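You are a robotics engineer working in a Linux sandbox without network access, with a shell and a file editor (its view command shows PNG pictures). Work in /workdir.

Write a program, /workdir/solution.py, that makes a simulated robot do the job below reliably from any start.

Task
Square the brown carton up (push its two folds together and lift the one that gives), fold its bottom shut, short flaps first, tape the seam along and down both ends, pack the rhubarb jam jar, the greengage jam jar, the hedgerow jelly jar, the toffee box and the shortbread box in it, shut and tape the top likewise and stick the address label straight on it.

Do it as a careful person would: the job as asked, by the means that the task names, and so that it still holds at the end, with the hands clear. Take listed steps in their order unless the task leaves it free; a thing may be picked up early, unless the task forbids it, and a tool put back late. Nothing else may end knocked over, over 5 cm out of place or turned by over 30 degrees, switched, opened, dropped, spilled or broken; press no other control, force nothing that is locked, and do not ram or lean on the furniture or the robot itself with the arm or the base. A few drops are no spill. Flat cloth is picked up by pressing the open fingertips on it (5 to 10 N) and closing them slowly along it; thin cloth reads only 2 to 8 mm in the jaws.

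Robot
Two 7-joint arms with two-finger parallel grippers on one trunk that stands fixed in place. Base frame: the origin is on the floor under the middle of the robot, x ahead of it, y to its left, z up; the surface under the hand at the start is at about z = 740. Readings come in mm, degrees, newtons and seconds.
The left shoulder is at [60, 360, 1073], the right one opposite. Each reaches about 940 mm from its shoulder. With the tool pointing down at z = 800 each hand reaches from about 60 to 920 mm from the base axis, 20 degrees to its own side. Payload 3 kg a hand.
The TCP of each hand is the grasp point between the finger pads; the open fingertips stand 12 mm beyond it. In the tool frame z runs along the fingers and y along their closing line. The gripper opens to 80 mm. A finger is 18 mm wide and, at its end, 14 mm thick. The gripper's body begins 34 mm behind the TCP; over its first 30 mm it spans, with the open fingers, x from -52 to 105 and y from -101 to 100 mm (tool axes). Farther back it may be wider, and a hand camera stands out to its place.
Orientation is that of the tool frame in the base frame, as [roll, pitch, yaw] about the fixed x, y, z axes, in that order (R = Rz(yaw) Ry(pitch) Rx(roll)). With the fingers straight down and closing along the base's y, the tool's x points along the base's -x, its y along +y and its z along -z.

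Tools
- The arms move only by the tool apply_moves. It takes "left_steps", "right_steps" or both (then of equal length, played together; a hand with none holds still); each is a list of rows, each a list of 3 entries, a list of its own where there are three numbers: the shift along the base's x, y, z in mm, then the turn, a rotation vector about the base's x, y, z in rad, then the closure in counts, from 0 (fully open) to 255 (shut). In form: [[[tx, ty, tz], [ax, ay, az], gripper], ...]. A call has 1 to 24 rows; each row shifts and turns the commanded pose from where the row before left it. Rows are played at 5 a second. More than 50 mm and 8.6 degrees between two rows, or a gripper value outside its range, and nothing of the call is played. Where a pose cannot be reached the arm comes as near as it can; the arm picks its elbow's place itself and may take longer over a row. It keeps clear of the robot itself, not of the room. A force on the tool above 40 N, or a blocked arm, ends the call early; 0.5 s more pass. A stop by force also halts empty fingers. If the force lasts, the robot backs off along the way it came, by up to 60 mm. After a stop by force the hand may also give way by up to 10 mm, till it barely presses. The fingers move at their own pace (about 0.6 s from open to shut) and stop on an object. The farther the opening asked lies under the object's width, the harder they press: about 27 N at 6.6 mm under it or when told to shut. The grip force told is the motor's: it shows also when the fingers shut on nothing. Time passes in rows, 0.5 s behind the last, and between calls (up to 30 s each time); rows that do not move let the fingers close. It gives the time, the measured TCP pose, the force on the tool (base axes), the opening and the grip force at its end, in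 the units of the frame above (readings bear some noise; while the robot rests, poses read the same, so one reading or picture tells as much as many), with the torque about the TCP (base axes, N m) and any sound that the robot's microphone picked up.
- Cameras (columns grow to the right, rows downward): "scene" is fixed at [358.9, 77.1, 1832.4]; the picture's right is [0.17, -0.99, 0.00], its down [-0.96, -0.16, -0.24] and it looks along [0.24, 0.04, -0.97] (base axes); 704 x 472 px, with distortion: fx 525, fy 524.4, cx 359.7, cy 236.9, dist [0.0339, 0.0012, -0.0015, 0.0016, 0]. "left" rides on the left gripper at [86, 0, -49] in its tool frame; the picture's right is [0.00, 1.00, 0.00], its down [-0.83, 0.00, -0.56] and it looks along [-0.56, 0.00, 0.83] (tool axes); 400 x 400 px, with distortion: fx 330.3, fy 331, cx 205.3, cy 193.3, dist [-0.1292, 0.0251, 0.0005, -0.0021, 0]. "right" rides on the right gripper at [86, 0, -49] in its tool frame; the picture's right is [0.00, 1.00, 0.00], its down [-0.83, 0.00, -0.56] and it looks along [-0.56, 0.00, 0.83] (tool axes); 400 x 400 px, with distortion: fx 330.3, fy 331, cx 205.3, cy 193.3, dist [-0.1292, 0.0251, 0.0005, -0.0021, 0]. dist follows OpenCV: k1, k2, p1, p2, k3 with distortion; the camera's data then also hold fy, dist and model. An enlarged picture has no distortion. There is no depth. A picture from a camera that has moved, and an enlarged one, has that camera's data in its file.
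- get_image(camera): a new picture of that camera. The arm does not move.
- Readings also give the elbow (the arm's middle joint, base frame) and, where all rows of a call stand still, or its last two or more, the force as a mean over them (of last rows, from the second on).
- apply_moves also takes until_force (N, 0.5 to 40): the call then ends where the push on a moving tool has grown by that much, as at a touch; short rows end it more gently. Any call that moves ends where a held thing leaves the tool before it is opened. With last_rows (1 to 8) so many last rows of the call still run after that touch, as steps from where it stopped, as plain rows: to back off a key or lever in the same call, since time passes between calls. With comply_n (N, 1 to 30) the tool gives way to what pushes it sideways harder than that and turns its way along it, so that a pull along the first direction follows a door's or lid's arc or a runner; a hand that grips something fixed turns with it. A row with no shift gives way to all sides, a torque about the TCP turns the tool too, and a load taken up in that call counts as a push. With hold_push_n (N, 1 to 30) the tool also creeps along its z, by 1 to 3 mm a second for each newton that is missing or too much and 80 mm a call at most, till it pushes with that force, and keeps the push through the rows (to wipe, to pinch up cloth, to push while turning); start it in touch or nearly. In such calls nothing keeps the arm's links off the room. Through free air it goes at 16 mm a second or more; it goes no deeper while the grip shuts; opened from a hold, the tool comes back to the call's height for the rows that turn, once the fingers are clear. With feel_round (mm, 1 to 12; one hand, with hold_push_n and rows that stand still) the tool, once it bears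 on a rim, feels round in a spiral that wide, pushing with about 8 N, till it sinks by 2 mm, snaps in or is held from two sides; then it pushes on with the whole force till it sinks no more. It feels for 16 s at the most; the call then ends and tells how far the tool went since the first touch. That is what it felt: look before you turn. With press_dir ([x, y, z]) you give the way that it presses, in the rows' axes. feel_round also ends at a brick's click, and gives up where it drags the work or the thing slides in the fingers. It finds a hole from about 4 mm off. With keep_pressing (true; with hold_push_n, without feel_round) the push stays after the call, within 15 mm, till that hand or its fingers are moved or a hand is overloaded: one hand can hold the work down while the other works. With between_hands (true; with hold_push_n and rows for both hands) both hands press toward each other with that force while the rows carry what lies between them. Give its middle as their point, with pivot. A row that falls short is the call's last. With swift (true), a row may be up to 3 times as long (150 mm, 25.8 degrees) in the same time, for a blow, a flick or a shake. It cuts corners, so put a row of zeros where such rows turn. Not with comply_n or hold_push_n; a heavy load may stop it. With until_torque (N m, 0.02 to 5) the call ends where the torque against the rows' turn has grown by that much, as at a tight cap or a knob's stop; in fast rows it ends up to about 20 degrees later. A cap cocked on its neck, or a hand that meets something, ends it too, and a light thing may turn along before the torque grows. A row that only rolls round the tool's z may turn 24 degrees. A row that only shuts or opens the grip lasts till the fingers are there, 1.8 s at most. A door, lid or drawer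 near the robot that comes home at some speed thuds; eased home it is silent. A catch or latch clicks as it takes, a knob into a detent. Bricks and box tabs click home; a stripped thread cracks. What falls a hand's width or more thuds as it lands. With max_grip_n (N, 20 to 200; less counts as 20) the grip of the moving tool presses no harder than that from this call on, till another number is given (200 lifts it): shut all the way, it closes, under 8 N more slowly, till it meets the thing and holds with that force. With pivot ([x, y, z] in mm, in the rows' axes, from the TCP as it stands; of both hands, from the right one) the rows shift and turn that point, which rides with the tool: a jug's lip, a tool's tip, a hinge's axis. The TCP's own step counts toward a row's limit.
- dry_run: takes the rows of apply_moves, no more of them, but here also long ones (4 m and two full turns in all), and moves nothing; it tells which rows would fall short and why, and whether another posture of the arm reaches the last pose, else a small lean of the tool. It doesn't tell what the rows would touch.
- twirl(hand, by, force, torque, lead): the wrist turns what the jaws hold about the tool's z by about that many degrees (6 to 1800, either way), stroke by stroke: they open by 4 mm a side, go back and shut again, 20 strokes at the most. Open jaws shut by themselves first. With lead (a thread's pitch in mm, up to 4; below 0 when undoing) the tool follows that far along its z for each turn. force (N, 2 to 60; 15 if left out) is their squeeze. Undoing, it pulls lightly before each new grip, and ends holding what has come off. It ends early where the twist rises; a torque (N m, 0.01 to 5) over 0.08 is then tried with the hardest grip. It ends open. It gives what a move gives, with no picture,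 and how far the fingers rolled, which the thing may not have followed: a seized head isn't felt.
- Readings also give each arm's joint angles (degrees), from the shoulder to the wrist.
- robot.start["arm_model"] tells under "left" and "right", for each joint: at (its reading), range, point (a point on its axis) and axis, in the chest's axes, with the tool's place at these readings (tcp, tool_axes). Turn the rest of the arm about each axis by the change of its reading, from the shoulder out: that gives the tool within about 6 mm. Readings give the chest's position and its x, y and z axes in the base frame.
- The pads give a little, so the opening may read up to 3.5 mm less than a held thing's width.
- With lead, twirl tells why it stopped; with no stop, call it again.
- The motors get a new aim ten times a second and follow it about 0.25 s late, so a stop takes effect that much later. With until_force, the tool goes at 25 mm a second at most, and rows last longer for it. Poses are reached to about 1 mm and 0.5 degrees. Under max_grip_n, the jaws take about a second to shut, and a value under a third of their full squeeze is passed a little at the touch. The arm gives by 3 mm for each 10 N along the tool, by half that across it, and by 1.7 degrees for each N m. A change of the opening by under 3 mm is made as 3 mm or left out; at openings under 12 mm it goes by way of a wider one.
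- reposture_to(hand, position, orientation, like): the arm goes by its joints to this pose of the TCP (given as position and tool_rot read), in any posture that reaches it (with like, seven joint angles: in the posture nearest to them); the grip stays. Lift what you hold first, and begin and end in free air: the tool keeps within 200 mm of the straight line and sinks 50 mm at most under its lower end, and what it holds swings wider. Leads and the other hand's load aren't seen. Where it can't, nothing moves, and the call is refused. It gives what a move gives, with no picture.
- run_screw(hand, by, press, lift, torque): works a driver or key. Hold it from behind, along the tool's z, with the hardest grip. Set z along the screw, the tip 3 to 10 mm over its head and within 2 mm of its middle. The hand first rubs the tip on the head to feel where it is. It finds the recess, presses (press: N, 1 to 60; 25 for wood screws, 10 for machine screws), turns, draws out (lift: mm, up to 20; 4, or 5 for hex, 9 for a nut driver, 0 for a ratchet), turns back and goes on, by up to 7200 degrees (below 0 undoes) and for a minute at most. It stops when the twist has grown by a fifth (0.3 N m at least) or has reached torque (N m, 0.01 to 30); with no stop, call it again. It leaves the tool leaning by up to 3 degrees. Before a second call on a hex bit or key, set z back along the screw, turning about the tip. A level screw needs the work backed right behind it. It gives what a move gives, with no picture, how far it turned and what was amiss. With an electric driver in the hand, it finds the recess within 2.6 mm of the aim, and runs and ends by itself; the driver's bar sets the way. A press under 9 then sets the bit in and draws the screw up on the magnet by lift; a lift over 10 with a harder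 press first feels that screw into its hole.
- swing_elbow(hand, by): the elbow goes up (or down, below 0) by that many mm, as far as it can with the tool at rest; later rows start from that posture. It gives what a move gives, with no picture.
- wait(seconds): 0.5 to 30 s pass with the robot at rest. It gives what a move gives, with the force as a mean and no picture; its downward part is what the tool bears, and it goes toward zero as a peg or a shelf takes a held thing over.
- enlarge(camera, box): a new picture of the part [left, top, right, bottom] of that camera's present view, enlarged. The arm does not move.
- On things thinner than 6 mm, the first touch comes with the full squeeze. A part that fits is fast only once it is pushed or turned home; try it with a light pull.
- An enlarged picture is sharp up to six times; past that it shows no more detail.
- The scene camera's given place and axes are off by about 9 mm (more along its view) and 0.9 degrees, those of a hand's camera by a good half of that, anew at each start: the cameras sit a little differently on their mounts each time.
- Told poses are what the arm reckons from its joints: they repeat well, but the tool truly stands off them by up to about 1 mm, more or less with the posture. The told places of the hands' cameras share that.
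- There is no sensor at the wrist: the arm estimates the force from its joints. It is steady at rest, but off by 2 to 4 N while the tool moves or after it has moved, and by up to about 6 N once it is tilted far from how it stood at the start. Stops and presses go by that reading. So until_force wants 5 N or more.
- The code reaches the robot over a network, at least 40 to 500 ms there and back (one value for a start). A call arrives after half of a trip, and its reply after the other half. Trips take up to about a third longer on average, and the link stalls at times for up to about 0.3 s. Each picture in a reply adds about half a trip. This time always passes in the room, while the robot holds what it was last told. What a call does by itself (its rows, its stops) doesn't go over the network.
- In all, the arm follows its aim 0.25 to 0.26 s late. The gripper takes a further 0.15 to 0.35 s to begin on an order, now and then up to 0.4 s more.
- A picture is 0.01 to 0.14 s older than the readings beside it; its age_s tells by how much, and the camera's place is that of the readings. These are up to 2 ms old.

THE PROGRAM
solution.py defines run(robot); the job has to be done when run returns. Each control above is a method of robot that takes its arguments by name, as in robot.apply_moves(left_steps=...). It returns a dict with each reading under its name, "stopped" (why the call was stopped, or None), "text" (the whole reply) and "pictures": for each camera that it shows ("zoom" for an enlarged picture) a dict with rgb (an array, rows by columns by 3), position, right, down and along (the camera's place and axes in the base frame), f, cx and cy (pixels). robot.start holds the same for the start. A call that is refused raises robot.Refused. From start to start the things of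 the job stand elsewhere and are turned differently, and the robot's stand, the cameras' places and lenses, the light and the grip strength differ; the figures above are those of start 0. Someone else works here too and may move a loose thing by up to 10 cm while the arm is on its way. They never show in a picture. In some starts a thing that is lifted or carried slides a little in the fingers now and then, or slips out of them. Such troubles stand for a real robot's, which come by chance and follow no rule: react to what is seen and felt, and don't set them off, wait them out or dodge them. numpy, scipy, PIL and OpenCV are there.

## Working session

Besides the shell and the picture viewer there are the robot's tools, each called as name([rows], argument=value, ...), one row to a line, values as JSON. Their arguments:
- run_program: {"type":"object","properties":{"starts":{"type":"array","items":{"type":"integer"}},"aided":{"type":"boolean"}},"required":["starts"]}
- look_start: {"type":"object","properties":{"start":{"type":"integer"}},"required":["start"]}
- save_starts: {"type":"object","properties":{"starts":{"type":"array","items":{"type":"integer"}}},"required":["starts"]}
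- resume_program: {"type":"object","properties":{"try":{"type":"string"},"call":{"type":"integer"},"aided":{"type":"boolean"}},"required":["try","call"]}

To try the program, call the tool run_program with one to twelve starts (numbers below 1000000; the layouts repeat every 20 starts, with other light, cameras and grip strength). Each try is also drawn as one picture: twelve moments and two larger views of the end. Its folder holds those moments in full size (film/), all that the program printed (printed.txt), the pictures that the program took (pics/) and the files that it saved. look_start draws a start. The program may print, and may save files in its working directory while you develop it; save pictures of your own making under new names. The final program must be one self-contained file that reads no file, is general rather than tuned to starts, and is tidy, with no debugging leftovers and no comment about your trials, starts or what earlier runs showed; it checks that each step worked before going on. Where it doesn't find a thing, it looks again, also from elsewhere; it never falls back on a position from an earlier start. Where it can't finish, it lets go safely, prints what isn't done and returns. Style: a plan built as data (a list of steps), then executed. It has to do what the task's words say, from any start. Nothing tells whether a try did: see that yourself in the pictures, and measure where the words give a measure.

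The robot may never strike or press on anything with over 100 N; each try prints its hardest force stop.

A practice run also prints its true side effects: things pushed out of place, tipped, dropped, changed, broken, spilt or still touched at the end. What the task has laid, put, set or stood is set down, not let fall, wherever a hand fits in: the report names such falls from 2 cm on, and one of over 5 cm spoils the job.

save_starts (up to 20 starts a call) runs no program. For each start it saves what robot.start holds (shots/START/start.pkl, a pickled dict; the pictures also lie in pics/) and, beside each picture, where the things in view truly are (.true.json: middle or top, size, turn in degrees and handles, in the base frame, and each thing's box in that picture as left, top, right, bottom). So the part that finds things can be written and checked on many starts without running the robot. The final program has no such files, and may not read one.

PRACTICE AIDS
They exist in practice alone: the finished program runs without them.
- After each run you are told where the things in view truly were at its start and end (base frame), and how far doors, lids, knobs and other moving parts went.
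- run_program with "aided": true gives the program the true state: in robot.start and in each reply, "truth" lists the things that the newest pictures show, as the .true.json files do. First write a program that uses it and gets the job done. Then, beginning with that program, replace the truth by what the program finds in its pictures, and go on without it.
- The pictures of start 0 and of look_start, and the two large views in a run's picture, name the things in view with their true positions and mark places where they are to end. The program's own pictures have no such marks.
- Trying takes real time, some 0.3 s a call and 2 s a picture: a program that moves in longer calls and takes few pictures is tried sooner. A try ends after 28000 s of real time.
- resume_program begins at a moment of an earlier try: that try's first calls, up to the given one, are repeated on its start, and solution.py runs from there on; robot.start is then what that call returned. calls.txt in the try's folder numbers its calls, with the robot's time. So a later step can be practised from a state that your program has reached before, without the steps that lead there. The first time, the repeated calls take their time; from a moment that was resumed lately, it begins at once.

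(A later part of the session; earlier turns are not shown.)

```bash
cd /workdir && ls && wc -l src/*.py && cat src/10_head.py src/20_things.py
```

```text
data
dev
pics
runs
shots
solution.py
src
src_bak_0050
src_bak_2110
src_bak_2240
start0
tools
view
   96 src/10_head.py
  118 src/20_things.py
  227 src/30_vision.py
  178 src/40_arms.py
  153 src/50_find.py
  284 src/55_goods.py
  331 src/60_carton.py
  323 src/70_tape.py
   94 src/80_plan.py
   95 src/9_dev.py
 1899 total
"""Make up a flat carton, pack five goods in it, tape it shut and label it.

All things are found with the two hand cameras, which are first calibrated on the
outline of the flat carton. Lengths are in mm, angles in degrees, forces in N.
Heights count from the table top, and a *place* is (x, y, yaw) on the table.
"""
import contextlib
import itertools
from collections import namedtuple

import cv2
import numpy as np
from scipy.optimize import least_squares
from scipy.spatial import cKDTree
from scipy.spatial.transform import Rotation
from scipy.stats import theilslopes

# ------------------------------------------------------------------ geometry

X, Y, Z = np.eye(3)
TABLE = 740.0 * Z                           # the table top over the floor
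HANDS = ("left", "right")
SIDE = {"left": 1, "right": -1}


class Trouble(Exception):
    """A step did not work."""


def unit(v):
    return np.asarray(v, float) / np.linalg.norm(v)


def turn(axis, degrees):
    return Rotation.from_rotvec(unit(axis) * np.radians(degrees)).as_matrix()


def sin(degrees):
    return np.sin(np.radians(degrees))


def cos(degrees):
    return np.cos(np.radians(degrees))


def wrap(angle, period=360):
    return (angle + period / 2) % period - period / 2


def frame(z, x=None, y=None):
    """Tool axes from the fingers' direction and a hint for one other axis."""
    z = unit(z)
    y = unit(np.cross(z, x)) if y is None else unit(y - z * np.dot(y, z))
    return np.column_stack([np.cross(y, z), y, z])


def down(yaw=0.0):
    """Fingers straight down; at yaw 0 they close along y and the camera faces outward."""
    return turn(Z, yaw) @ frame(-Z, x=-X)


def world(place, points):
    """Points given in the frame of a place, in the base frame."""
    return np.asarray(points, float) @ turn(Z, place[2]).T + [place[0], place[1], 0]


def beside(place, left):
    """The place that lies this far to the left of a place."""
    return np.array([*world(place, left * Y)[:2], place[2]])


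def local(place, points):
    return (np.asarray(points, float) - [place[0], place[1], 0]) @ turn(Z, place[2])


def lattice(*axes):
    """All combinations of the given coordinates, one per row."""
    grids = np.meshgrid(*axes, indexing="ij")
    return np.column_stack([g.ravel() for g in grids]).astype(float)


def span(low, high, step):
    return np.linspace(low, high, int(round(abs(high - low) / step)) + 1)


def ring(radius, heights, centre=(0, 0), count=24):
    angles, z = lattice(np.arange(count) * 360 / count, heights).T
    return np.column_stack([centre[0] + radius * cos(angles), centre[1] + radius * sin(angles), z])


def border(half_x, half_y, height, step=15):
    """Points round a level rectangle."""
    return np.vstack([lattice(span(-half_x, half_x, step), [-half_y, half_y], [height]),
                      lattice([-half_x, half_x], span(-half_y, half_y, step), [height])])


# ------------------------------------------------------------------ the things

# The carton: half sizes to the middle of the walls and to their outsides.
CARD, FLAP, WALL = 3.5, 80.0, 101.0
HALF_L, HALF_W = 117.0, 81.7
OUTER_L, OUTER_W = 118.5, 83.5
TUBE = 131.0                                # half length of the open tube
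BOTTOM_UP, UPRIGHT = 182.0, 103.0           # height of the long flaps' hinges in either stance
SHORT_DROP = 4.0                            # the short flaps' hinges lie this much lower
FEEDER = 75.0                               # height of the label's feeder

# colour: what it looks like; solids: convex parts as corner lists, for any extra parameters;
# rim: outline edges count from this far over a part's foot; on, off: points that show the colour or not;
# yaws: the turns worth trying; extras: what the extra parameters are expected to be.
Shape = namedtuple("Shape", "colour solids rim on off yaws extras", defaults=[()])


def flat_carton():
    """The flat carton round its middle; the long wall of the lower layer is on the left."""
    solids = [lattice([-TUBE, TUBE], [-31.5, 191.5], [0, 3.5]),
              lattice([-TUBE, TUBE], [-191, 31.5], [9, 12.5]),
              lattice([-127.5, 127.5], [38.5, 191.5], [6.5, 10]),
              lattice([-127.5, 127.5], [-191, -38.5], [2.5, 6]),
              lattice([-50, 50], [-195, 195], [3, 10])]
    on = np.vstack([border(120, 185, 10, 30), border(60, 100, 10, 60)])
    return Shape("card", lambda: solids, 0, on, border(142, 206, 10, 30), span(-90, 85, 5))


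def lying_tube(expected):
    """The opened carton round the middle of its lower wall; the parameter is the angle of the short walls."""
    def upper_wall(angle):
        return np.array([0, -2 * HALF_W * cos(angle), 2 * HALF_W * sin(angle) + CARD / 2])

    def solids(angle):
        top = upper_wall(angle)
        edges = [lattice([-127, 127], [side * 115.5, side * OUTER_L], [0]) for side in (1, -1)]
        wall = lattice([-TUBE, TUBE], [-112.5, 112.5], [-CARD / 2, CARD / 2])
        return [wall + CARD / 2 * Z, wall + top] + [np.vstack([edge + 6 * Z, edge + top - 4 * Z]) for edge in edges]

    top = upper_wall(expected)
    on = np.vstack([border(120, 104, 0, 30) + top, border(120, 104, 3, 30)])
    return Shape("card", solids, 0, on, border(160, 145 - top[1] / 2, 0, 30) + top * [0, 0.5, 1], span(-30, 30, 5), [expected])


def standing_carton(hinge, angles):
    """The carton with its upper flaps (far, near, left, right) folded inward by these angles."""
    def solids(*flaps):
        parts = [lattice([-OUTER_L, OUTER_L], [-OUTER_W, OUTER_W], [3, hinge - 2])]
        hinges = [(X, HALF_L, 77.5, hinge - SHORT_DROP), (-X, HALF_L, 77.5, hinge - SHORT_DROP),
                  (Y, HALF_W, 112.5, hinge), (-Y, HALF_W, 112.5, hinge)]
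        for (out, half, width, height), angle in zip(hinges, flaps):
            axes = np.array([Z * cos(angle) - out * sin(angle), np.cross(Z, out), out * cos(angle) + Z * sin(angle)])
            parts.append(lattice([0, FLAP], [-width, width], [-CARD / 2, CARD / 2]) @ axes + out * half + Z * height)
        return parts
    on = np.vstack([border(110, 75, 8, 30), border(110, 75, hinge - 5, 30)]
                   + [0.85 * part + 0.15 * part.mean(0) for part in solids(*angles)[1:]])
    return Shape("card", solids, 0, on, border(220, 190, hinge, 40), span(-30, 30, 5), angles)


def jar():
    on = np.vstack([ring(19, [62], count=12), ring(9, [62], count=4)])
    return Shape("gold", lambda: [ring(22.7, [52, 62])], 9, on, ring(32, [62], count=16), [0])


def packet(colour, half, height):
    solid = lattice([-half, half], [-20, 20], [0, height])
    on = lattice(span(5 - half, half - 5, 10), [-14, -6, 6, 14], [height])
    return Shape(colour, lambda: [solid], height - 1, on, border(half + 7, 27, height), span(-90, 80, 10))


def perched(shape, height):
    """A good's shape when it stands about this high over the table; the parameter is the true height."""
    return shape._replace(solids=lambda height: [solid + height * Z for solid in shape.solids()],
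                          on=shape.on + height * Z, off=shape.off + height * Z)


def tape_gun():
    """The gun on its side: x runs along the handle to the nose, the roll lies toward +y."""
    solids = [lattice([-152, -21], [-26.5, -5.5], [12, 46]), ring(38, [54, 55], (38.5, 11))]
    on = np.vstack([lattice(span(-145, -30, 8), [-16], [46]), ring(28, [55], (38.5, 11), 16)])
    off = np.vstack([lattice(span(-145, -30, 16), [-40, 8], [46]), ring(47, [55], (38.5, 11), 16)])
    return Shape("red", lambda: solids, 0, on, off, span(-180, 174, 6))


def address_label(height):
    solid = lattice([-57, 57], [-38, 38], [height])
    return Shape("white", lambda: [solid], 0, border(53, 34, height, 8), border(62, 43, height, 8), span(-24, 24, 3))


def label_feeder():
    """The feeder, known by the dark top that shows round the label; the origin is the label's middle."""
    on = np.vstack([lattice(span(-20, 75, 12), [-50, 50], [FEEDER]), lattice([66, 78], span(-48, 48, 12), [FEEDER])])
    off = np.vstack([lattice(span(-50, 50, 12), [-33, 0, 33], [FEEDER]), lattice([98], span(-60, 60, 15), [FEEDER])])
    return Shape("dark", None, 0, on, off, span(-30, 30, 6))


def leaflet():
    """The leaning leaflet, known by its drawings; the origin is the middle of its front edge."""
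    def sheet(points):
        return np.array([[up * cos(63), across, up * sin(63)] for across, up in points])
    drawings = [(y + dy, 48 + up) for y in (102, -103) for dy, up in ((-28, 0), (28, 0), (0, 24))]
    drawings += [(y + dy, 140) for y in (150, 50, -50) for dy in (-18, 18)]
    drawings += [(y, 228) for y in (150, 50, -50, -150)]
    paper = [(y, 45) for y in (-190, -170, -35, 0, 35, 170, 190)] + [(y, 140) for y in (-180, -150, -120)]
    paper += [(y, up) for y in (-100, 0, 100) for up in (0, 98, 185)]
    return Shape("ink", None, 0, sheet(drawings), sheet(paper), span(-24, 24, 3))


# tint: the colour of a jar's jam; half: half length; width: what the fingers span; slot: its place in
# the carton; offset: how far off its middle a box is taken, so that the finger goes between two jars.
Good = namedtuple("Good", "name shape tint height half width slot offset")
GOODS = [Good("rhubarb jam jar", jar(), (0.36, -0.04), 62, 25, 50, (-66, 24), 0),
         Good("greengage jam jar", jar(), (-0.05, 0.30), 62, 25, 50, (66, 24), 0),
         Good("hedgerow jelly jar", jar(), (0.06, -0.03), 62, 25, 50, (0, 24), 0),
         Good("toffee box", packet("blue", 30, 60), None, 60, 30, 40, (-47, -28), 14),
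         Good("shortbread box", packet("yellow", 40, 55), None, 55, 40, 40, (46, -28), 13)]
```

```bash
cd /workdir && cat src/40_arms.py
```

```text
# ------------------------------------------------------------------ the arms

Pose = namedtuple("Pose", "p R opening")
SHUT, OPEN = 0, 80
CAMERA, CAMERA_SLOPE = np.array([86.0, 0, -49]), 34.1


class Slipped(Trouble):
    """The held thing has left the fingers."""


class Touched(Trouble):
    """A guarded move has met something."""


def at(place, pose):
    """A pose given in the frame of a place, in the base frame."""
    return Pose(world(place, pose.p), turn(Z, place[2]) @ pose.R, pose.opening)


def moved(pose, shift):
    return pose._replace(p=pose.p + shift)


def backed(pose, distance):
    return moved(pose, -distance * pose.R[:, 2])


def raised(pose, height):
    return moved(pose, Z * max(height - pose.p[2], 0))


def opened(pose, opening):
    return pose._replace(opening=opening)


def camera_pose(target, azimuth, slope, distance):
    """The hand camera looks at the target toward the azimuth, by the slope off straight down."""
    along = turn(Z, azimuth) @ [sin(slope), 0, -cos(slope)]
    R = turn(Z, azimuth) @ turn(Y, CAMERA_SLOPE - slope) @ down()
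    return Pose(target - distance * along - R @ CAMERA, R, OPEN)


def aside(hand):
    """A pose high over the hand's own side of the table."""
    return Pose(np.array([450.0, SIDE[hand] * 400, 370]), down(-45 * SIDE[hand]), OPEN)


def heading(hand, pose):
    """The yaw of a hand that points roughly down, counted within the range of its wrist."""
    middle = -45 * SIDE[hand]
    return middle + wrap(np.degrees(np.arctan2(-pose.R[1, 0], -pose.R[0, 0])) - middle)


def reachable(hand, pose, spare=3):
    """Whether the arm reaches a pose that points roughly down, with this much to spare."""
    x, y, z = backed(pose, 210).p + TABLE - [60, 360 * SIDE[hand], 1073]
    roll = SIDE[hand] * (heading(hand, pose) - np.degrees(np.arctan2(y, x)))
    return abs(np.hypot(np.hypot(x, y) - 88, z) - 450) < 253 - spare and abs(roll + 45) < 148 - spare


def clearance(pose, points, load=None):
    """The room between the points and a hand that comes in along its fingers, with its load (radius, depth)."""
    x, y, z = ((points - pose.p) @ pose.R).T
    half = pose.opening / 2
    parts = [(-9, 9, half + 17, 12), (-10, 10, half + 22, 4), (-13, 13, half + 27, -9),
             (-28, 28, 101, -34), (-52, 110, 18, -44), (-70, 70, 70, -110)]
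    if load:
        parts.append((-load[0], load[0], load[0], load[1]))
    return min(np.max([low - x, x - high, np.abs(y) - wide, z - front], axis=0).min()
               for low, high, wide, front in parts)


class Arms:
    """Moves the hands through lists of poses and keeps track of what each was last told."""

    def __init__(self, robot):
        self.robot, self.reading, self.sounds = robot, dict(robot.start), []
        self.aim = {hand: self.measured(hand) for hand in HANDS}
        self.gains, self.mount_error = {}, {hand: np.zeros(6) for hand in HANDS}

    def measured(self, hand):
        R = Rotation.from_euler("xyz", self.reading[hand + "_tool_rot"], True).as_matrix()
        return Pose(self.reading[hand + "_position"] - TABLE, R, self.reading[hand + "_grip_width"])

    def force(self, hand):
        return np.array(self.reading[hand + "_ft_force"])

    def call(self, control, **arguments):
        try:
            reply = getattr(self.robot, control)(**arguments)
        except self.robot.Refused as refusal:
            raise Trouble(f"{control} was refused: {refusal}")
        self.reading.update(reply)
        self.sounds += [line for line in reply["text"].splitlines() if line.startswith("heard")]
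        return reply

    def settle(self, hands):
        """Take the measured poses as the commanded ones, as the robot does after a stop."""
        for hand in hands:
            self.aim[hand] = opened(self.measured(hand), self.aim[hand].opening)

    def move(self, place=(0, 0, 0), left=(), right=(), step=40, sweep=7, rest=0, **options):
        """Play both paths, given in the frame of the place, together: step and sweep are per row."""
        paths = {hand: [at(place, pose) for pose in path] for hand, path in zip(HANDS, (left, right)) if path}
        tracks = {hand: [self.aim[hand]] for hand in paths}
        for index in range(max(map(len, paths.values()))):
            legs = {hand: (tracks[hand][-1], path[min(index, len(path) - 1)]) for hand, path in paths.items()}
            turns = {hand: Rotation.from_matrix(b.R @ a.R.T).as_rotvec() for hand, (a, b) in legs.items()}
            count = int(np.ceil(max(max(np.linalg.norm(b.p - a.p) / step, 1e-3,
                                        np.degrees(np.linalg.norm(turns[hand])) / sweep)
                                    for hand, (a, b) in legs.items())))
            for hand, (a, b) in legs.items():
                tracks[hand] += [Pose(a.p + (b.p - a.p) * k, Rotation.from_rotvec(turns[hand] * k).as_matrix() @ a.R,
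                                      b.opening) for k in np.arange(1, count + 1) / count]
        tracks = {hand: track + track[-1:] * rest for hand, track in tracks.items()}
        for first in range(0, max(map(len, tracks.values())) - 1, 24):
            self.play({hand: track[first:first + 25] for hand, track in tracks.items()}, options)

    def play(self, tracks, options):
        rows = {hand + "_steps": [[(b.p - a.p).tolist(), Rotation.from_matrix(b.R @ a.R.T).as_rotvec().tolist(),
                                   int(np.clip(round(255 * (1 - b.opening / OPEN)), 0, 255))]
                                  for a, b in zip(track, track[1:])] for hand, track in tracks.items()}
        reply = self.call("apply_moves", **rows, **options)
        self.aim.update({hand: track[-1] for hand, track in tracks.items()})
        if reply["stopped"]:
            self.settle(HANDS)
            reason = reply["stopped"].split(";")[0]
            raise (Slipped if "left the tool" in reason else Touched if "as was asked" in reason else Trouble)(reason)
        if "out of reach" in reply["text"]:
            self.settle(tracks)
            raise Trouble("a hand fell short of its aim")

    def drive(self, hand, path, place=(0, 0, 0), **options):
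        self.move(place, **{hand: path}, **options)

    def both(self, place, pose_of, values, **options):
        """Move both hands through pose_of(side, value) for each of the values."""
        self.move(place, *([pose_of(SIDE[hand], value) for value in values] for hand in HANDS), **options)

    def grip(self, hand, opening, **options):
        self.drive(hand, [opened(self.aim[hand], opening)], **options)
        return self.measured(hand).opening

    def set_down(self, hand, pose):
        """Lower a held thing to the pose, or till it meets the table if it has slid in the fingers."""
        with contextlib.suppress(Touched):
            self.drive(hand, [opened(pose, SHUT)], until_force=10)

    def route(self, hand, goal, height):
        """A way up to the height, across, turning the way that the wrist can, and down to the goal."""
        a, b = raised(self.aim[hand], height), raised(goal, height)
        half_turn = (heading(hand, b) - heading(hand, a)) / 2
        tilt = Rotation.from_matrix(b.R @ (turn(Z, 2 * half_turn) @ a.R).T).as_rotvec()
        R = turn(Z, -half_turn) @ Rotation.from_rotvec(tilt / 2).as_matrix() @ turn(Z, 2 * half_turn) @ a.R
        return [a, Pose((a.p + b.p) / 2, R, b.opening), b, goal]

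    def travel(self, height, place=(0, 0, 0), **goals):
        self.move(**{hand: self.route(hand, at(place, goal), height) for hand, goal in goals.items()})

    def reposture(self, hand, pose, like=None):
        """Go to a pose in free air with the joints like these, or else with the elbow in its ordinary place."""
        self.call("reposture_to", hand=hand, position=(pose.p + TABLE).tolist(),
                  orientation=Rotation.from_matrix(pose.R).as_euler("xyz", True).tolist(),
                  like=like or [0, 0, 0, 130, 0, 50, float(SIDE[hand] * heading(hand, pose))])
        self.settle([hand])

    def wait(self, seconds):
        self.call("wait", seconds=seconds)

    def look(self, hand):
        picture = self.call("get_image", camera=hand)["pictures"][hand]
        if hand not in self.gains:
            self.gains[hand] = white_balance(picture["rgb"])
        tool = self.measured(hand)
        return View(hand, picture, tool, tool.opening, self.gains[hand], self.mount_error)
```

```bash
cd /workdir && cat src/70_tape.py
```

```text
# ------------------------------------------------------------------ tape and label

GRIP = np.array([-28.0, -16, 29])           # where the gun is held, right behind the roll, in its frame as it lies
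HANDLE, ROLLER_RADIUS = 22, 12.5
LEVER = np.array([171.0, -34, 0])           # from the grip to the roller
LABEL_OFFSET = -38                          # the label goes on the middle of the right flap
SHUT_FLAPS = (90, 90, 90, 90)
TAILS = {BOTTOM_UP: 54, UPRIGHT: 47}        # how far the tape runs down each end

# The right arm's joints, elbow out, for pointing ahead at the feeder and over the carton.
PEELING, LAYING = [-80, 45, 60, 145, -135, 35, -10], [-10, 40, 60, 120, -100, 55, 28]


def off_the_feeder(job, place):
    """The nearest place for the gun at which the wide hand that takes it clears the label's feeder."""
    feeder = world(job.label, border(60, 60, FEEDER, 10) + 26 * X)
    places = [place + [0, shift, 0] for shift in span(0, 90, 5)]
    return next((one for one in places if clearance(at(one, Pose(GRIP, down(), OPEN)), feeder) > 12), place)


def grip_handle(job, height):
    """Close the right hand on the gun's handle, this much higher than for carrying it."""
    arms, grasp = job.arms, Pose(GRIP + height * Z, down(), OPEN)
    behind = moved(grasp, -9 * X)
    try:
        arms.drive("right", [raised(behind, 75)], job.gun)
        arms.drive("right", [behind], job.gun, until_force=20)
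        arms.drive("right", [opened(grasp, HANDLE + 10)], job.gun, step=3)
        require(abs(arms.grip("right", SHUT) - HANDLE) < 3, "the gun's handle is not between the fingers")
    except Trouble:
        release_gun(job)
        raise
    if job.gun_home is None:
        job.gun_home = job.gun.copy()
    return at(job.gun, grasp)


def release_gun(job):
    """Open the right hand, draw it back from the roll and lift it."""
    hand = opened(job.arms.aim["right"], OPEN)
    clear = moved(hand, 6 * hand.R[:, 0])
    job.arms.drive("right", [hand, clear, raised(clear, 180)], step=20)


def slide_gun(job, place):
    """Draw the gun over the table by the upper edge of its handle, with the hand above the feeder."""
    if apart(place, job.gun) > 1:
        grip_handle(job, 17)
        job.arms.drive("right", [Pose(GRIP + 17 * Z, down(), SHUT)], place, step=10)
        release_gun(job)
        job.gun = place.copy()


def take_gun(job):
    """Find the gun and close the right hand on its handle."""
    for _ in range(4):
        last = job.gun
        job.arms.travel(220, last, right=Pose(GRIP + 150 * Z, down(), OPEN))
        job.gun = pinpoint(job, "right", "tape gun", tape_gun(), last)[0]
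        if near(job.gun, last, 20, 12):
            break
    slide_gun(job, off_the_feeder(job, job.gun))
    job.held = Held("right", grip_handle(job, 0), job.gun)


def gun_axes(lean):
    """The upright gun: nose down at lean 0, nose ahead at 90, the roll on the far or upper side."""
    return np.column_stack([[sin(lean), 0, -cos(lean)], [cos(lean), 0, sin(lean)], -Y])


def carry_gun(job, path):
    job.arms.drive("right", path, step=30, sweep=6, rest=2)
    if job.arms.measured("right").opening < HANDLE - 6:
        raise Slipped("the gun has slipped out")


def droop(view):
    """How far the held gun's nose has sunk in the fingers, from where its handle's edges would meet in the picture."""
    rows = np.arange(40, 280, 2)
    count, labels = cv2.connectedComponents(np.uint8(view.mask("red")[rows]))
    require(count > 1, "the gun's handle is not in sight")
    handle = labels == np.bincount(labels[labels > 0]).argmax()
    widths = CANVAS - handle[:, ::-1].argmax(1) - handle.argmax(1)
    slope, width = theilslopes(widths, rows - MIDDLE)[:2]
    return 90 - CAMERA_SLOPE - np.degrees(np.arctan2(width, -slope * view.focal))


class Roller:
    """Guides the held gun's roller over the carton.

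    A point is x, z (from the top), the way that the face there looks (0 far, 90 up, 180 near) and
    the gun's lean, then the force to press with or the gap to leave.
    """

    def __init__(self, job, top):
        self.arms, self.carton, self.top = job.arms, job.carton, top
        self.lever, self.grip = LEVER.copy(), down()

    def allow_for_droop(self, limit):
        angle = droop(self.arms.look("right"))
        require(abs(angle) < limit, "the gun has turned in the fingers")
        self.grip = turn(Y, -angle) @ down()

    def pose(self, x, z, facing, lean, press=0, gap=0):
        """The hand's pose for a point, set deeper by what arm and grip give under the force."""
        normal, gun = np.array([cos(facing), 0, sin(facing)]), gun_axes(lean)
        sideways = np.cross(gun[:, 2], unit(gun @ self.lever))
        give = 0.45 * normal + 1.05 * sideways * (sideways @ normal)
        roller = [x, 0, self.top + z] + normal * (ROLLER_RADIUS + gap) - press * give
        return at(self.carton, Pose(roller - gun @ self.lever, gun @ self.grip, SHUT))

    def roll(self, *points, step=4, sweep=3):
        """Go through the points; returns what was heard on the way."""
        self.arms.sounds.clear()
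        self.arms.drive("right", [self.pose(*point) for point in points], step=step, sweep=sweep, rest=2)
        return "".join(self.arms.sounds)

    def feel(self, x, z, facing, lean):
        """Step toward a face till the roller lags behind its aim, and learn from that where it sits in the grip."""
        normal, lags = np.array([cos(facing), 0, sin(facing)]), []
        for gap in span(6, -18, 3):
            self.roll((x, z, facing, lean, 0, gap))
            hand = self.arms.measured("right")
            height = (local(self.carton, hand.p + hand.R @ self.grip.T @ self.lever) - [x, 0, self.top + z]) @ normal
            lags.append(height - gap)
            if lags[-1] - min(lags) > 2:
                self.lever -= (height - ROLLER_RADIUS + 1) * (normal @ gun_axes(lean))
                return
        raise Trouble("the roller does not meet the carton where it should")


def start_tape(roller, tail, press):
    """Press the tape's end on the far wall and roll it up the wall, over the edge and onto the seam."""
    roller.feel(OUTER_L, -tail, 0, 3)
    heard = roller.roll((OUTER_L, -tail, 0, 3, press), (OUTER_L, 26 - tail, 0, 3, press + 1))
    require("rip" in heard, "the tape does not take on the far end")
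    roller.roll((OUTER_L, -8, 0, 3, press + 2), step=6)
    roller.roll((OUTER_L, -6, 0, 3, 0, 1), *((OUTER_L, 0, facing, 0, 0, 2 + facing / 45) for facing in (0, 30, 60, 90)),
                (108, 0, 90, 0, 0, 6))
    roller.feel(108, 0, 90, 0)
    require("rip" in roller.roll((108, 0, 90, 0, 10), (40, 0, 90, 0, 10), step=5), "the tape does not unroll")


def follow_seam(roller):
    """Roll on along the seam, lean the gun back at its end, and round the near edge without pressing on it."""
    heard = roller.roll((-30, 0, 90, 8, 10), (-109, 0, 90, 22, 10), step=8)
    require("rip" in heard, "the tape does not unroll along the seam")
    roller.roll((-106, 0, 90, 42, 8), (-106, 0, 90, 62, 7.5), step=8)
    roller.roll((-114, 0, 90, 65, 7), (-115, 0, 115, 68, 4), (-117, -2, 140, 70, 1), (-OUTER_L, -4, 160, 72, 0, 1),
                (-OUTER_L, -6, 180, 75, 0, 1.5), (-OUTER_L, -12, 180, 75, 0, 6))


def end_tape(roller, tail):
    """Roll the tape down the near wall, tip the gun till its blade cuts, and take the gun off."""
    roller.feel(-OUTER_L, -12, 180, 75)
    for start, press in ((-12, 11), (-6, 14), (-6, 17)):
        if "rip" in roller.roll((-OUTER_L, start, 180, 75, press), (-OUTER_L, -tail, 180, 72, press + 1), step=5):
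            break
    cut = False
    for lean in (42, 36, 30):
        heard = roller.roll((-OUTER_L, -tail, 180, lean, 7), step=6, sweep=2)
        cut |= "snap" in heard
        if cut and not heard.endswith("rip"):
            break
    require(cut, "the blade does not cut the tape")
    roller.roll((-OUTER_L, -tail, 180, lean, 0, 35), step=6)
    roller.roll((-OUTER_L, -20, 180, 45, 0, 45), (-OUTER_L, 90, 180, 45, 0, 45), step=10)


def tape_seam(job, attempt, hinge):
    """Tape the far end, the seam and the near end, while the left hand holds the carton wherever the gun is not."""
    arms, top, tail = job.arms, hinge + CARD / 2, TAILS[hinge]
    if not job.anchor:
        locate_carton(job, standing_carton(hinge, SHUT_FLAPS))
        arms.travel(hinge + 130, job.carton, left=astride(hinge + 85), right=Pose(np.array([0, -300, 330.0]), down(70), OPEN))
    hold_shut(job, hinge, 4)
    expect_flaps(job, hinge, SHUT_FLAPS, "the flaps are not shut", hands=["right"])
    take_gun(job)
    carton, roller = job.carton, Roller(job, top)
    lifted = opened(moved(arms.aim["right"], 100 * Z), SHUT)
    carry_gun(job, [lifted, Pose(raised(lifted, 280).p + 30 * Y, gun_axes(90) @ down(), SHUT),
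                    at(carton, Pose(np.array([160, -225, top + 200]), gun_axes(20) @ down(), SHUT)),
                    roller.pose(OUTER_L, 40, 0, 3, gap=18), roller.pose(OUTER_L, -tail, 0, 3, gap=12)])
    roller.allow_for_droop(6 + 2 * attempt)
    start_tape(roller, tail, 11 + attempt)

    edge, job.anchor = flap_pose(Y, HALF_W, hinge, 90, 18, 50), None
    arms.drive("left", [astride(top + 18), moved(astride(top + 48), 60 * Y),
                        Pose(np.array([-40, 140, top + 70]), down(-90), OPEN), moved(edge, 30 * Z), moved(edge, 3 * Z)],
               carton, step=20)
    arms.drive("left", [moved(edge, -7 * Z)], carton, step=3, rest=2)
    follow_seam(roller)

    arms.drive("left", [moved(edge, 35 * Z), astride(top + 40, 70, 70), astride(top + 4, 70, 70)], carton, step=20)
    arms.drive("left", [astride(top - 10, 70, 70)], carton, step=3, rest=2)
    end_tape(roller, tail)
    arms.drive("left", [astride(top + 50, 70, 70), Pose(np.array([0, 260, top + 160]), down(-45), OPEN)], carton, step=20)


def withdraw_gun(job):
    """Take the gun away from the carton; the left hand makes way unless it has to keep the flaps shut."""
    arms, hand = job.arms, job.arms.aim["right"]
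    if apart(hand.p, job.held.pose.p) > 60:
        hand = moved(hand, [25 * np.sign(hand.p[0] - job.carton[0]), 0, 10])
        arms.drive("right", [hand], step=8)
    if not job.anchor:
        arms.travel(300, left=aside("left"))
    hand = raised(hand, 240 - (hand.R @ down() @ LEVER)[2])
    beside_it = [max(hand.p[0], job.carton[0] - 60), min(hand.p[1], job.carton[1] - 230), hand.p[2]]
    arms.drive("right", [hand, hand._replace(p=np.array(beside_it))], step=20)


def put_gun_back(job, attempt, hinge):
    """Lay the gun down where it was taken from."""
    arms, place = job.arms, off_the_feeder(job, job.gun_home)
    rest = at(place, Pose(GRIP, down(), SHUT))
    if job.held:
        way = [at(job.carton, Pose(np.array([-60, -230, hinge + 190.0]), gun_axes(90) @ down(), SHUT)), raised(rest, 210)]
    else:
        take_gun(job)
        way = [raised(opened(arms.aim["right"], SHUT), 130), raised(rest, 130)]
    carry_gun(job, way + [moved(rest, 35 * Z)])
    arms.set_down("right", moved(rest, Z))
    job.gun, job.held = place, None
    release_gun(job)
    slide_gun(job, job.gun_home)
    job.gun = pinpoint(job, "right", "tape gun", tape_gun(), job.gun_home)[0]
    require(near(job.gun, job.gun_home, 25, 15), "the gun does not lie in its place")
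    job.gun_home = None


def tape_contrast(job, top, end, slope):
    """How much the seam differs from the card beside it, from the carton's middle to one end and down that end."""
    job.arms.travel(top + 120, job.carton, left=camera_pose([end * OUTER_L, 0, top], 90 + 90 * end, slope, 220))
    view = job.arms.look("left")
    line = np.vstack([lattice(end * span(0, 110, 10), [0], [top]), lattice([end * OUTER_L], [0], top - span(10, 40, 5))])
    stripes = world(job.carton, line + lattice([0], [-8, 8, -45, 45], [0])[:, None])
    logs = np.log(pick(view.image, view.project(stripes)) + 4)
    return np.linalg.norm(logs[:2].mean(0) - logs[2:].mean(0), axis=1)


def check_tape(job, attempt, hinge):
    """With both hands off, the flaps have to stay shut, and tape has to show along the seam and down both ends."""
    expect_flaps(job, hinge, SHUT_FLAPS, "the tape does not hold the flaps shut", 12)
    job.arms.reposture("right", aside("right"))
    for end in (-1, 1):
        require(any(np.sum(tape_contrast(job, hinge + CARD / 2, end, slope) < 0.07) < 2 for slope in (36, 26)),
                "the tape does not run the whole way")


def label_pose(x, z, pitch, opening):
    """The right hand pointing ahead and down by the pitch, one finger over the other."""
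    return Pose(np.array([x, 0, z], float), turn(Y, pitch - 90) @ down(90), opening)


def peel_label(job, attempt):
    """Take the label by its free end and peel it off the feeder."""
    arms = job.arms
    for _ in range(3):
        last = job.label
        arms.travel(280, left=aside("left"), right=camera_pose(world(last, FEEDER * Z), 90, 11, 240))
        view = arms.look("right")
        guess = search([view], label_feeder(), around(last, 120, 4), span(-30, 30, 3))[0]
        job.label, quality = fit([view], address_label(FEEDER), guess, [15, 15, 6], (5, 2.5))
        if near(job.label, last, 25, 20):
            break
    require(quality[0] > 0.6, "the label is not on its feeder")
    arms.reposture("right", at(job.label, label_pose(0, 240, 50, 50)), PEELING)
    arms.drive("right", [label_pose(x, z, 50, 50) for x, z in ((-20, 180), (-72, 130), (-72, 89), (-45, 89))],
               job.label, step=12, rest=2)
    arms.drive("right", [label_pose(-37, 111, 50, 50)], job.label, step=5, rest=1)
    arms.grip("right", SHUT, max_grip_n=20)
    arms.drive("right", [label_pose(-20, 159, 50, SHUT), label_pose(-10, 229, 50, SHUT)], job.label, step=8, rest=1)
    stuck = world(job.label, lattice(span(0, 45, 15), span(-30, 30, 15), [FEEDER]))
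    require(share([arms.look("right")], "dark", stuck)[0] > 0.4, "the label has stayed on its feeder")


def lay_label(job, attempt):
    """Lower the hanging label lengthwise on the right flap and let go; if it has clung, the left hand holds it down."""
    arms, flap, top = job.arms, beside(job.carton, LABEL_OFFSET), UPRIGHT + CARD / 2
    far_end = Pose(np.array([42, 0, top + 11]), turn(Z, 45) @ turn(Y, 25) @ down(-180), 8)

    def guide(*points, **options):
        arms.drive("right", [label_pose(x, top + z, pitch, arms.aim["right"].opening) for x, z, pitch in points],
                   flap, **options)

    if apart(arms.aim["right"].p, flap) > 150:
        arms.drive("right", [moved(raised(arms.aim["right"], 290), 20 * X)])
        arms.reposture("right", at(flap, label_pose(-27, 290, 40, SHUT)), LAYING)
    guide((-27, 115, 40), (-27, 80, 40), step=20, rest=2)
    guide((-27, 68, 40), (-40, 48, 45), (-47, 30, 50), step=4, rest=1)
    if attempt:
        arms.travel(200, flap, left=moved(backed(far_end, 50), 100 * Y))
        arms.drive("left", [backed(far_end, 50), backed(far_end, 15)], flap, step=20)
        arms.drive("left", [far_end], flap, step=4, rest=2)
    arms.grip("right", 12)
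    guide((-70, 30, 50), step=3, rest=1)
    guide((-90, 90, 50), step=10)
    if attempt:
        arms.drive("left", [backed(far_end, 50), moved(backed(far_end, 50), 100 * Y)], flap, step=20)
        arms.travel(200, left=aside("left"))
    covered = world(flap, lattice(span(-15, 45, 15), span(-24, 24, 12), [top]))
    require(share([arms.look("right")], "brown", covered)[0] < 0.4, "the label clings to a finger")


def press_label(job, attempt):
    """Press the label down at both ends and in the middle."""
    arms, flap = job.arms, beside(job.carton, LABEL_OFFSET)
    for x in (38, 0, -38):
        press = Pose(np.array([x, 0, UPRIGHT + CARD / 2 + 9]), turn(X, 10) @ down(90), 8)
        arms.drive("right", [moved(press, 25 * Z)], flap, step=20)
        arms.drive("right", [press], flap, step=5, rest=3)
        arms.drive("right", [moved(press, 25 * Z)], flap, step=10)


def check_label(job, attempt):
    """The label has to show on the flap, in line with the carton."""
    arms, aimed, top = job.arms, beside(job.carton, LABEL_OFFSET), UPRIGHT + CARD / 2
    arms.travel(260, right=camera_pose(world(aimed, top * Z), 90, 20 - 8 * attempt, 260))
    view = arms.look("right")
    guess = search([view], address_label(top), around(aimed, 40, 3))[0]
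    place, quality = fit([view], address_label(top), guess, [15, 15, 6], (5, 2.5))
    require(quality[0] > 0.5 and near(place, aimed, 25, 6), "the label is not straight on the carton")
```

```bash
cd /workdir && cat src/80_plan.py src/9_dev.py tools/build.py
```

```text
# ------------------------------------------------------------------ the plan

def clear_hands(job, attempt=0):
    """Lift both hands away from the work."""
    job.arms.travel(330, **{hand: aside(hand) for hand in HANDS})


# tries: how often a step may fail; back: how many steps before it the work is then taken up again.
Step = namedtuple("Step", "name action tries arguments back", defaults=(3, (), 0))
PLAN = [Step("survey the table", survey),
        Step("calibrate the cameras", calibrate),
        Step("find the things", find_things),
        Step("tell the goods apart", name_goods),
        Step("clear the work spot", make_room, 10),
        Step("slide the carton to the work spot", slide_carton),
        Step("square the carton up", square_up, 6),
        Step("stand it bottom up", stand_bottom_up),
        Step("fold the short bottom flaps", fold_short_bottom_flaps),
        Step("swing the seam into line", swing_carton),
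        Step("fold the long bottom flaps", fold_long_bottom_flaps),
        Step("tape the bottom", tape_seam, 6, [BOTTOM_UP]),
        Step("put the tape gun back", put_gun_back, 6, [BOTTOM_UP]),
        Step("check the bottom tape", check_tape, 3, [BOTTOM_UP], 2),
        Step("turn the carton upright", turn_upright),
        Step("spread the top flaps", spread_flaps),
        *(step for good in GOODS for step in (Step(f"pack the {good.name}", pack, 8, [good]),
                                              Step(f"check the {good.name}", check_packed, 3, [good]))),
        Step("fold the short top flaps", fold_short_top_flaps),
        Step("fold the long top flaps", fold_long_top_flaps),
        Step("tape the top", tape_seam, 6, [UPRIGHT]),
        Step("put the tape gun back", put_gun_back, 6, [UPRIGHT]),
        Step("check the top tape", check_tape, 3, [UPRIGHT], 2),
        Step("peel the label off", peel_label),
        Step("lay the label on", lay_label),
        Step("press the label down", press_label),
        Step("check the label", check_label, 2),
        Step("clear the hands", clear_hands)]


def free_hand(job, trouble):
    """After trouble, put a held thing back where it was taken, or note where it has fallen."""
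    arms, (hand, pose, place) = job.arms, job.held
    if isinstance(trouble, Slipped) or arms.measured(hand).opening < 10:
        place[:2] += (arms.aim[hand].p - pose.p)[:2]
        job.held = None
    elif hand == "right":
        withdraw_gun(job)
    arms.drive(hand, [raised(arms.aim[hand], 330)], step=30)
    arms.reposture(hand, raised(pose, 300))
    if job.held:
        arms.drive(hand, [opened(moved(pose, 40 * Z), SHUT)], step=30)
        arms.set_down(hand, moved(pose, Z))
        job.held = None
    arms.grip(hand, pose.opening)
    arms.drive(hand, [raised(arms.aim[hand], 200)], step=20)


def perform(job, step, attempt):
    """Try a step once; returns whether it worked."""
    try:
        step.action(job, attempt, *step.arguments)
        return True
    except Trouble as trouble:
        print(f"{step.name}: {trouble}")
        for _ in range(3):
            if job.held:
                with contextlib.suppress(Trouble):
                    free_hand(job, trouble)
        return False


def give_up(job, steps):
    """Set down what is still held, lift the hands away and tell which steps are left."""
    with contextlib.suppress(Trouble):
        if job.held:
            hand, here = job.held.hand, job.arms.aim[job.held.hand]
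            job.arms.set_down(hand, moved(here, (job.held.pose.p - here.p) * Z))
            job.arms.grip(hand, job.held.pose.opening)
        clear_hands(job)
    print("Not done: " + "; ".join(step.name for step in steps))


def run(robot):
    job, index, failures = Job(robot), 0, [0] * len(PLAN)
    while index < len(PLAN):
        step = PLAN[index]
        if perform(job, step, failures[index]):
            index += 1
            continue
        failures[index] += 1
        if failures[index] == step.tries or job.held:
            return give_up(job, PLAN[index:])
        index -= step.back
    print("The carton is packed, taped and labelled.")
import pickle, os, sys, traceback, copy, time
np.set_printoptions(precision=1, suppress=True, linewidth=200)
OPT = dict(a.split('=') for a in DEV_ARGS if '=' in a)
LOG = open('log.txt', 'w', buffering=1)
def log(*a): LOG.write(" ".join(map(str, a)) + "\n")
def f0(v): return ','.join(f'{x:.0f}' for x in v)
class Spy:
    def __init__(s, robot, n):
        s._r = robot; s.n = n; s.start = robot.start; s.Refused = robot.Refused; s.T = {}; s.seen = {}; s.note(robot.start); s.step = ''
    def note(s, r):
        s.now = {t['name'].replace('brown carton ', ''): t for t in r.get('truth') or []}
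        for k, t in s.now.items():
            if 'centre' in t and 'now' not in t and k != 'brown carton' and k in s.T and min(r.get(h + '_grasp_force', 0) * -1 for h in HANDS) > -8 and np.linalg.norm(np.subtract(t['centre'], s.T[k]['centre'])) > 6: log('   moved', k, f0(s.T[k]['centre']), '->', f0(t['centre']), 't%.0f' % t['tilt'], 'seen', s.seen[k])
        s.T.update(s.now)
        for k in s.now: s.seen[k] = s.n
    def state(s):
        ab = {'back': 'B', 'front': 'F', 'left': 'L', 'right': 'R', 'bottom': 'b', 'top': 't', 'flap': '', 'wall': 'w'}
        c = s.now.get('brown carton')
        return (f"({f0(c['centre'])} y{c['yaw']:.1f} t{c['tilt']:.0f}) " if c else '') + ' '.join(f"{''.join(ab.get(w, w) for w in n.split())}{v['now']:.0f}" for n, v in sorted(s.now.items()) if 'now' in v and abs(v['now']) > 2)
    def __getattr__(s, name):
        def call(**kw):
            s.n += 1
            try: r = getattr(s._r, name)(**kw)
            except s._r.Refused as e:
                log(s.n, name, 'REFUSED', e); raise
            s.note(r)
            if 'left_position' in r and name != 'get_image':
                fr = [f for f in traceback.extract_stack()[:-1] if f.name not in ('call', 'play', 'move', 'drive', 'both', 'grip', 'travel', 'reposture', 'wait', 'roll')][-1]
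                o = f'{s.n} {fr.name}:{fr.lineno} {name[:4]}'
                for h in HANDS:
                    if h + '_steps' in kw or kw.get('hand') == h:
                        o += f" |{h[0]} {f0(r[h + '_position'] - TABLE)} F{f0(r[h + '_ft_force'])} w{r[h + '_grip_width']:.0f}{('g%.0f' % r[h + '_grasp_force']) if r[h + '_grasp_force'] > 8 else ''} q{f0(r[h + '_joint angles'])}"
                        if r[h + '_grasp_force'] > 8:
                            R = Rotation.from_euler('xyz', r[h + '_tool_rot'], True).as_matrix()
                            for k, t in ((k, t) for k, t in s.now.items() if 'centre' in t):
                                d = (np.array(t['centre']) - r[h + '_position']) @ R
                                if 'now' not in t and k != 'brown carton' and np.linalg.norm(d) < 62: o += f" <{k[:4]} {f0(d)} t{t['tilt']:.0f}>"
                log(o, s.state(), [l for l in r['text'].splitlines() if not l.startswith(('left_', 'right_', 'chest', 'truth', 'clock', 'pictures', 'stopped', 'left joints', 'right joints'))] or '', r['stopped'] or '')
            return r
        return call
_look = Arms.look
def look(self, hand):
    v = _look(self, hand); spy = self.robot; os.makedirs('views', exist_ok=True)
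    pickle.dump((hand, self.reading['pictures'][hand], tuple(self.measured(hand)), self.gains[hand], dict(self.mount_error), dict(spy.T), dict(spy.seen), spy.step), open(f'views/{spy.n:03d}.pkl', 'wb'))
    return v
Arms.look = look
_fit = fit
def fit(views, shape, guess, *a, **k):
    v, q = _fit(views, shape, guess, *a, **k); log('   fit', shape.colour, np.array(guess), '->', v, (q * 100).round().astype(int)); return v, q
_droop = droop
def droop(v):
    a = _droop(v); log('   droop %.1f' % a); return a
_loc = locate_carton
def locate_carton(job, *shapes, hands=HANDS, proper=None, complaint='the carton is not as it should be'):
    extras = shapes[0].extras
    def spy():
        if not proper: return True
        def prof(f, e, a):
            if e == 'return' and f.f_code.co_name == 'proper': log('   flaps', extras, np.array(f.f_locals['changes']))
        sys.setprofile(prof)
        try: return proper()
        finally: sys.setprofile(None)
    return _loc(job, *shapes, hands=hands, proper=spy, complaint=complaint)
_tc = tape_contrast
def tape_contrast(*a):
    c = _tc(*a); log('   tape', a[2:], (c * 100).round().astype(int)); return c
_perform, _Job, _run = perform, Job, run
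def perform(job, step, attempt):
    spy = job.arms.robot; i = [s.name + str(s.arguments) for s in ALL].index(step.name + str(step.arguments))
    if i >= int(OPT.get('until', 99)): raise StopIteration
    state = {k: v for k, v in job.__dict__.items() if k not in ('arms', 'views')}
    state['anchor'] = job.anchor and tuple(job.anchor); state['held'] = job.held and (job.held[0], tuple(job.held[1]), job.held[2])
    if not os.path.exists(f'state{i}.pkl'): pickle.dump((spy.n, state, dict(aim={h: tuple(p) for h, p in job.arms.aim.items()}, gains=job.arms.gains, mount_error=job.arms.mount_error)), open(f'state{i}.pkl', 'wb'))
    spy.step = i; log(f'== {i} {step.name} @{spy.n} t={job.arms.reading["clock"]:.0f}', 'AGAIN' if attempt else '')
    ok = _perform(job, step, attempt)
    log('   est', job.carton, 'goods', {k[:4]: (v[:2] - spy.T[k]['centre'][:2]).round().tolist() for k, v in job.goods.items() if k in spy.T})
    return ok
ALL = list(PLAN)
def Job(robot):
    first, n = 0, 0
    if 'from' in OPT:
        src, first = OPT['from'].split(':'); first = int(first)
        n, state, armstate = pickle.load(open(f'/workdir/runs/{src}/state{first}.pkl', 'rb')); first = int(OPT.get('at', first))
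    job = _Job(Spy(robot, n))
    if 'from' in OPT:
        job.__dict__.update(state); job.packing = first > 15; aim = armstate.pop('aim'); job.arms.__dict__.update(armstate); job.arms.aim = {h: Pose(*p) for h, p in aim.items()}
        job.anchor = job.anchor and Pose(*job.anchor); job.held = job.held and Held(job.held[0], Pose(*job.held[1]), job.held[2])
    PLAN[:] = [s._replace(tries=min(s.tries, int(OPT.get('tries', 99)))) if s.tries <= 3 else s for s in ALL[first:]]
    return job
_print = print
def print(s): log('!!', s); _print(s[:110])
def run(robot):
    try: _run(robot)
    except StopIteration: _print('stopped')
    except Exception: _print(traceback.format_exc()[-600:])
import sys,glob
parts=sorted(glob.glob('/workdir/src/[1-8]*.py'))
s=''.join(open(p).read() for p in parts)
open('/workdir/dev/sol.py','w').write(s)
if len(sys.argv)>1:
    exp=[a[4:] for a in sys.argv if a.startswith('exp=')]
    if exp: s=''.join(open(p).read() for p in parts[:-1])+open(exp[0]).read()+'\n'+open(parts[-1]).read()
    if sys.argv[1]=='final': open('/workdir/solution.py','w').write(s)
    else: open('/workdir/solution.py','w').write(s+'\n\nDEV_ARGS='+repr(sys.argv[1:])+'\n'+open('/workdir/src/9_dev.py').read())
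```

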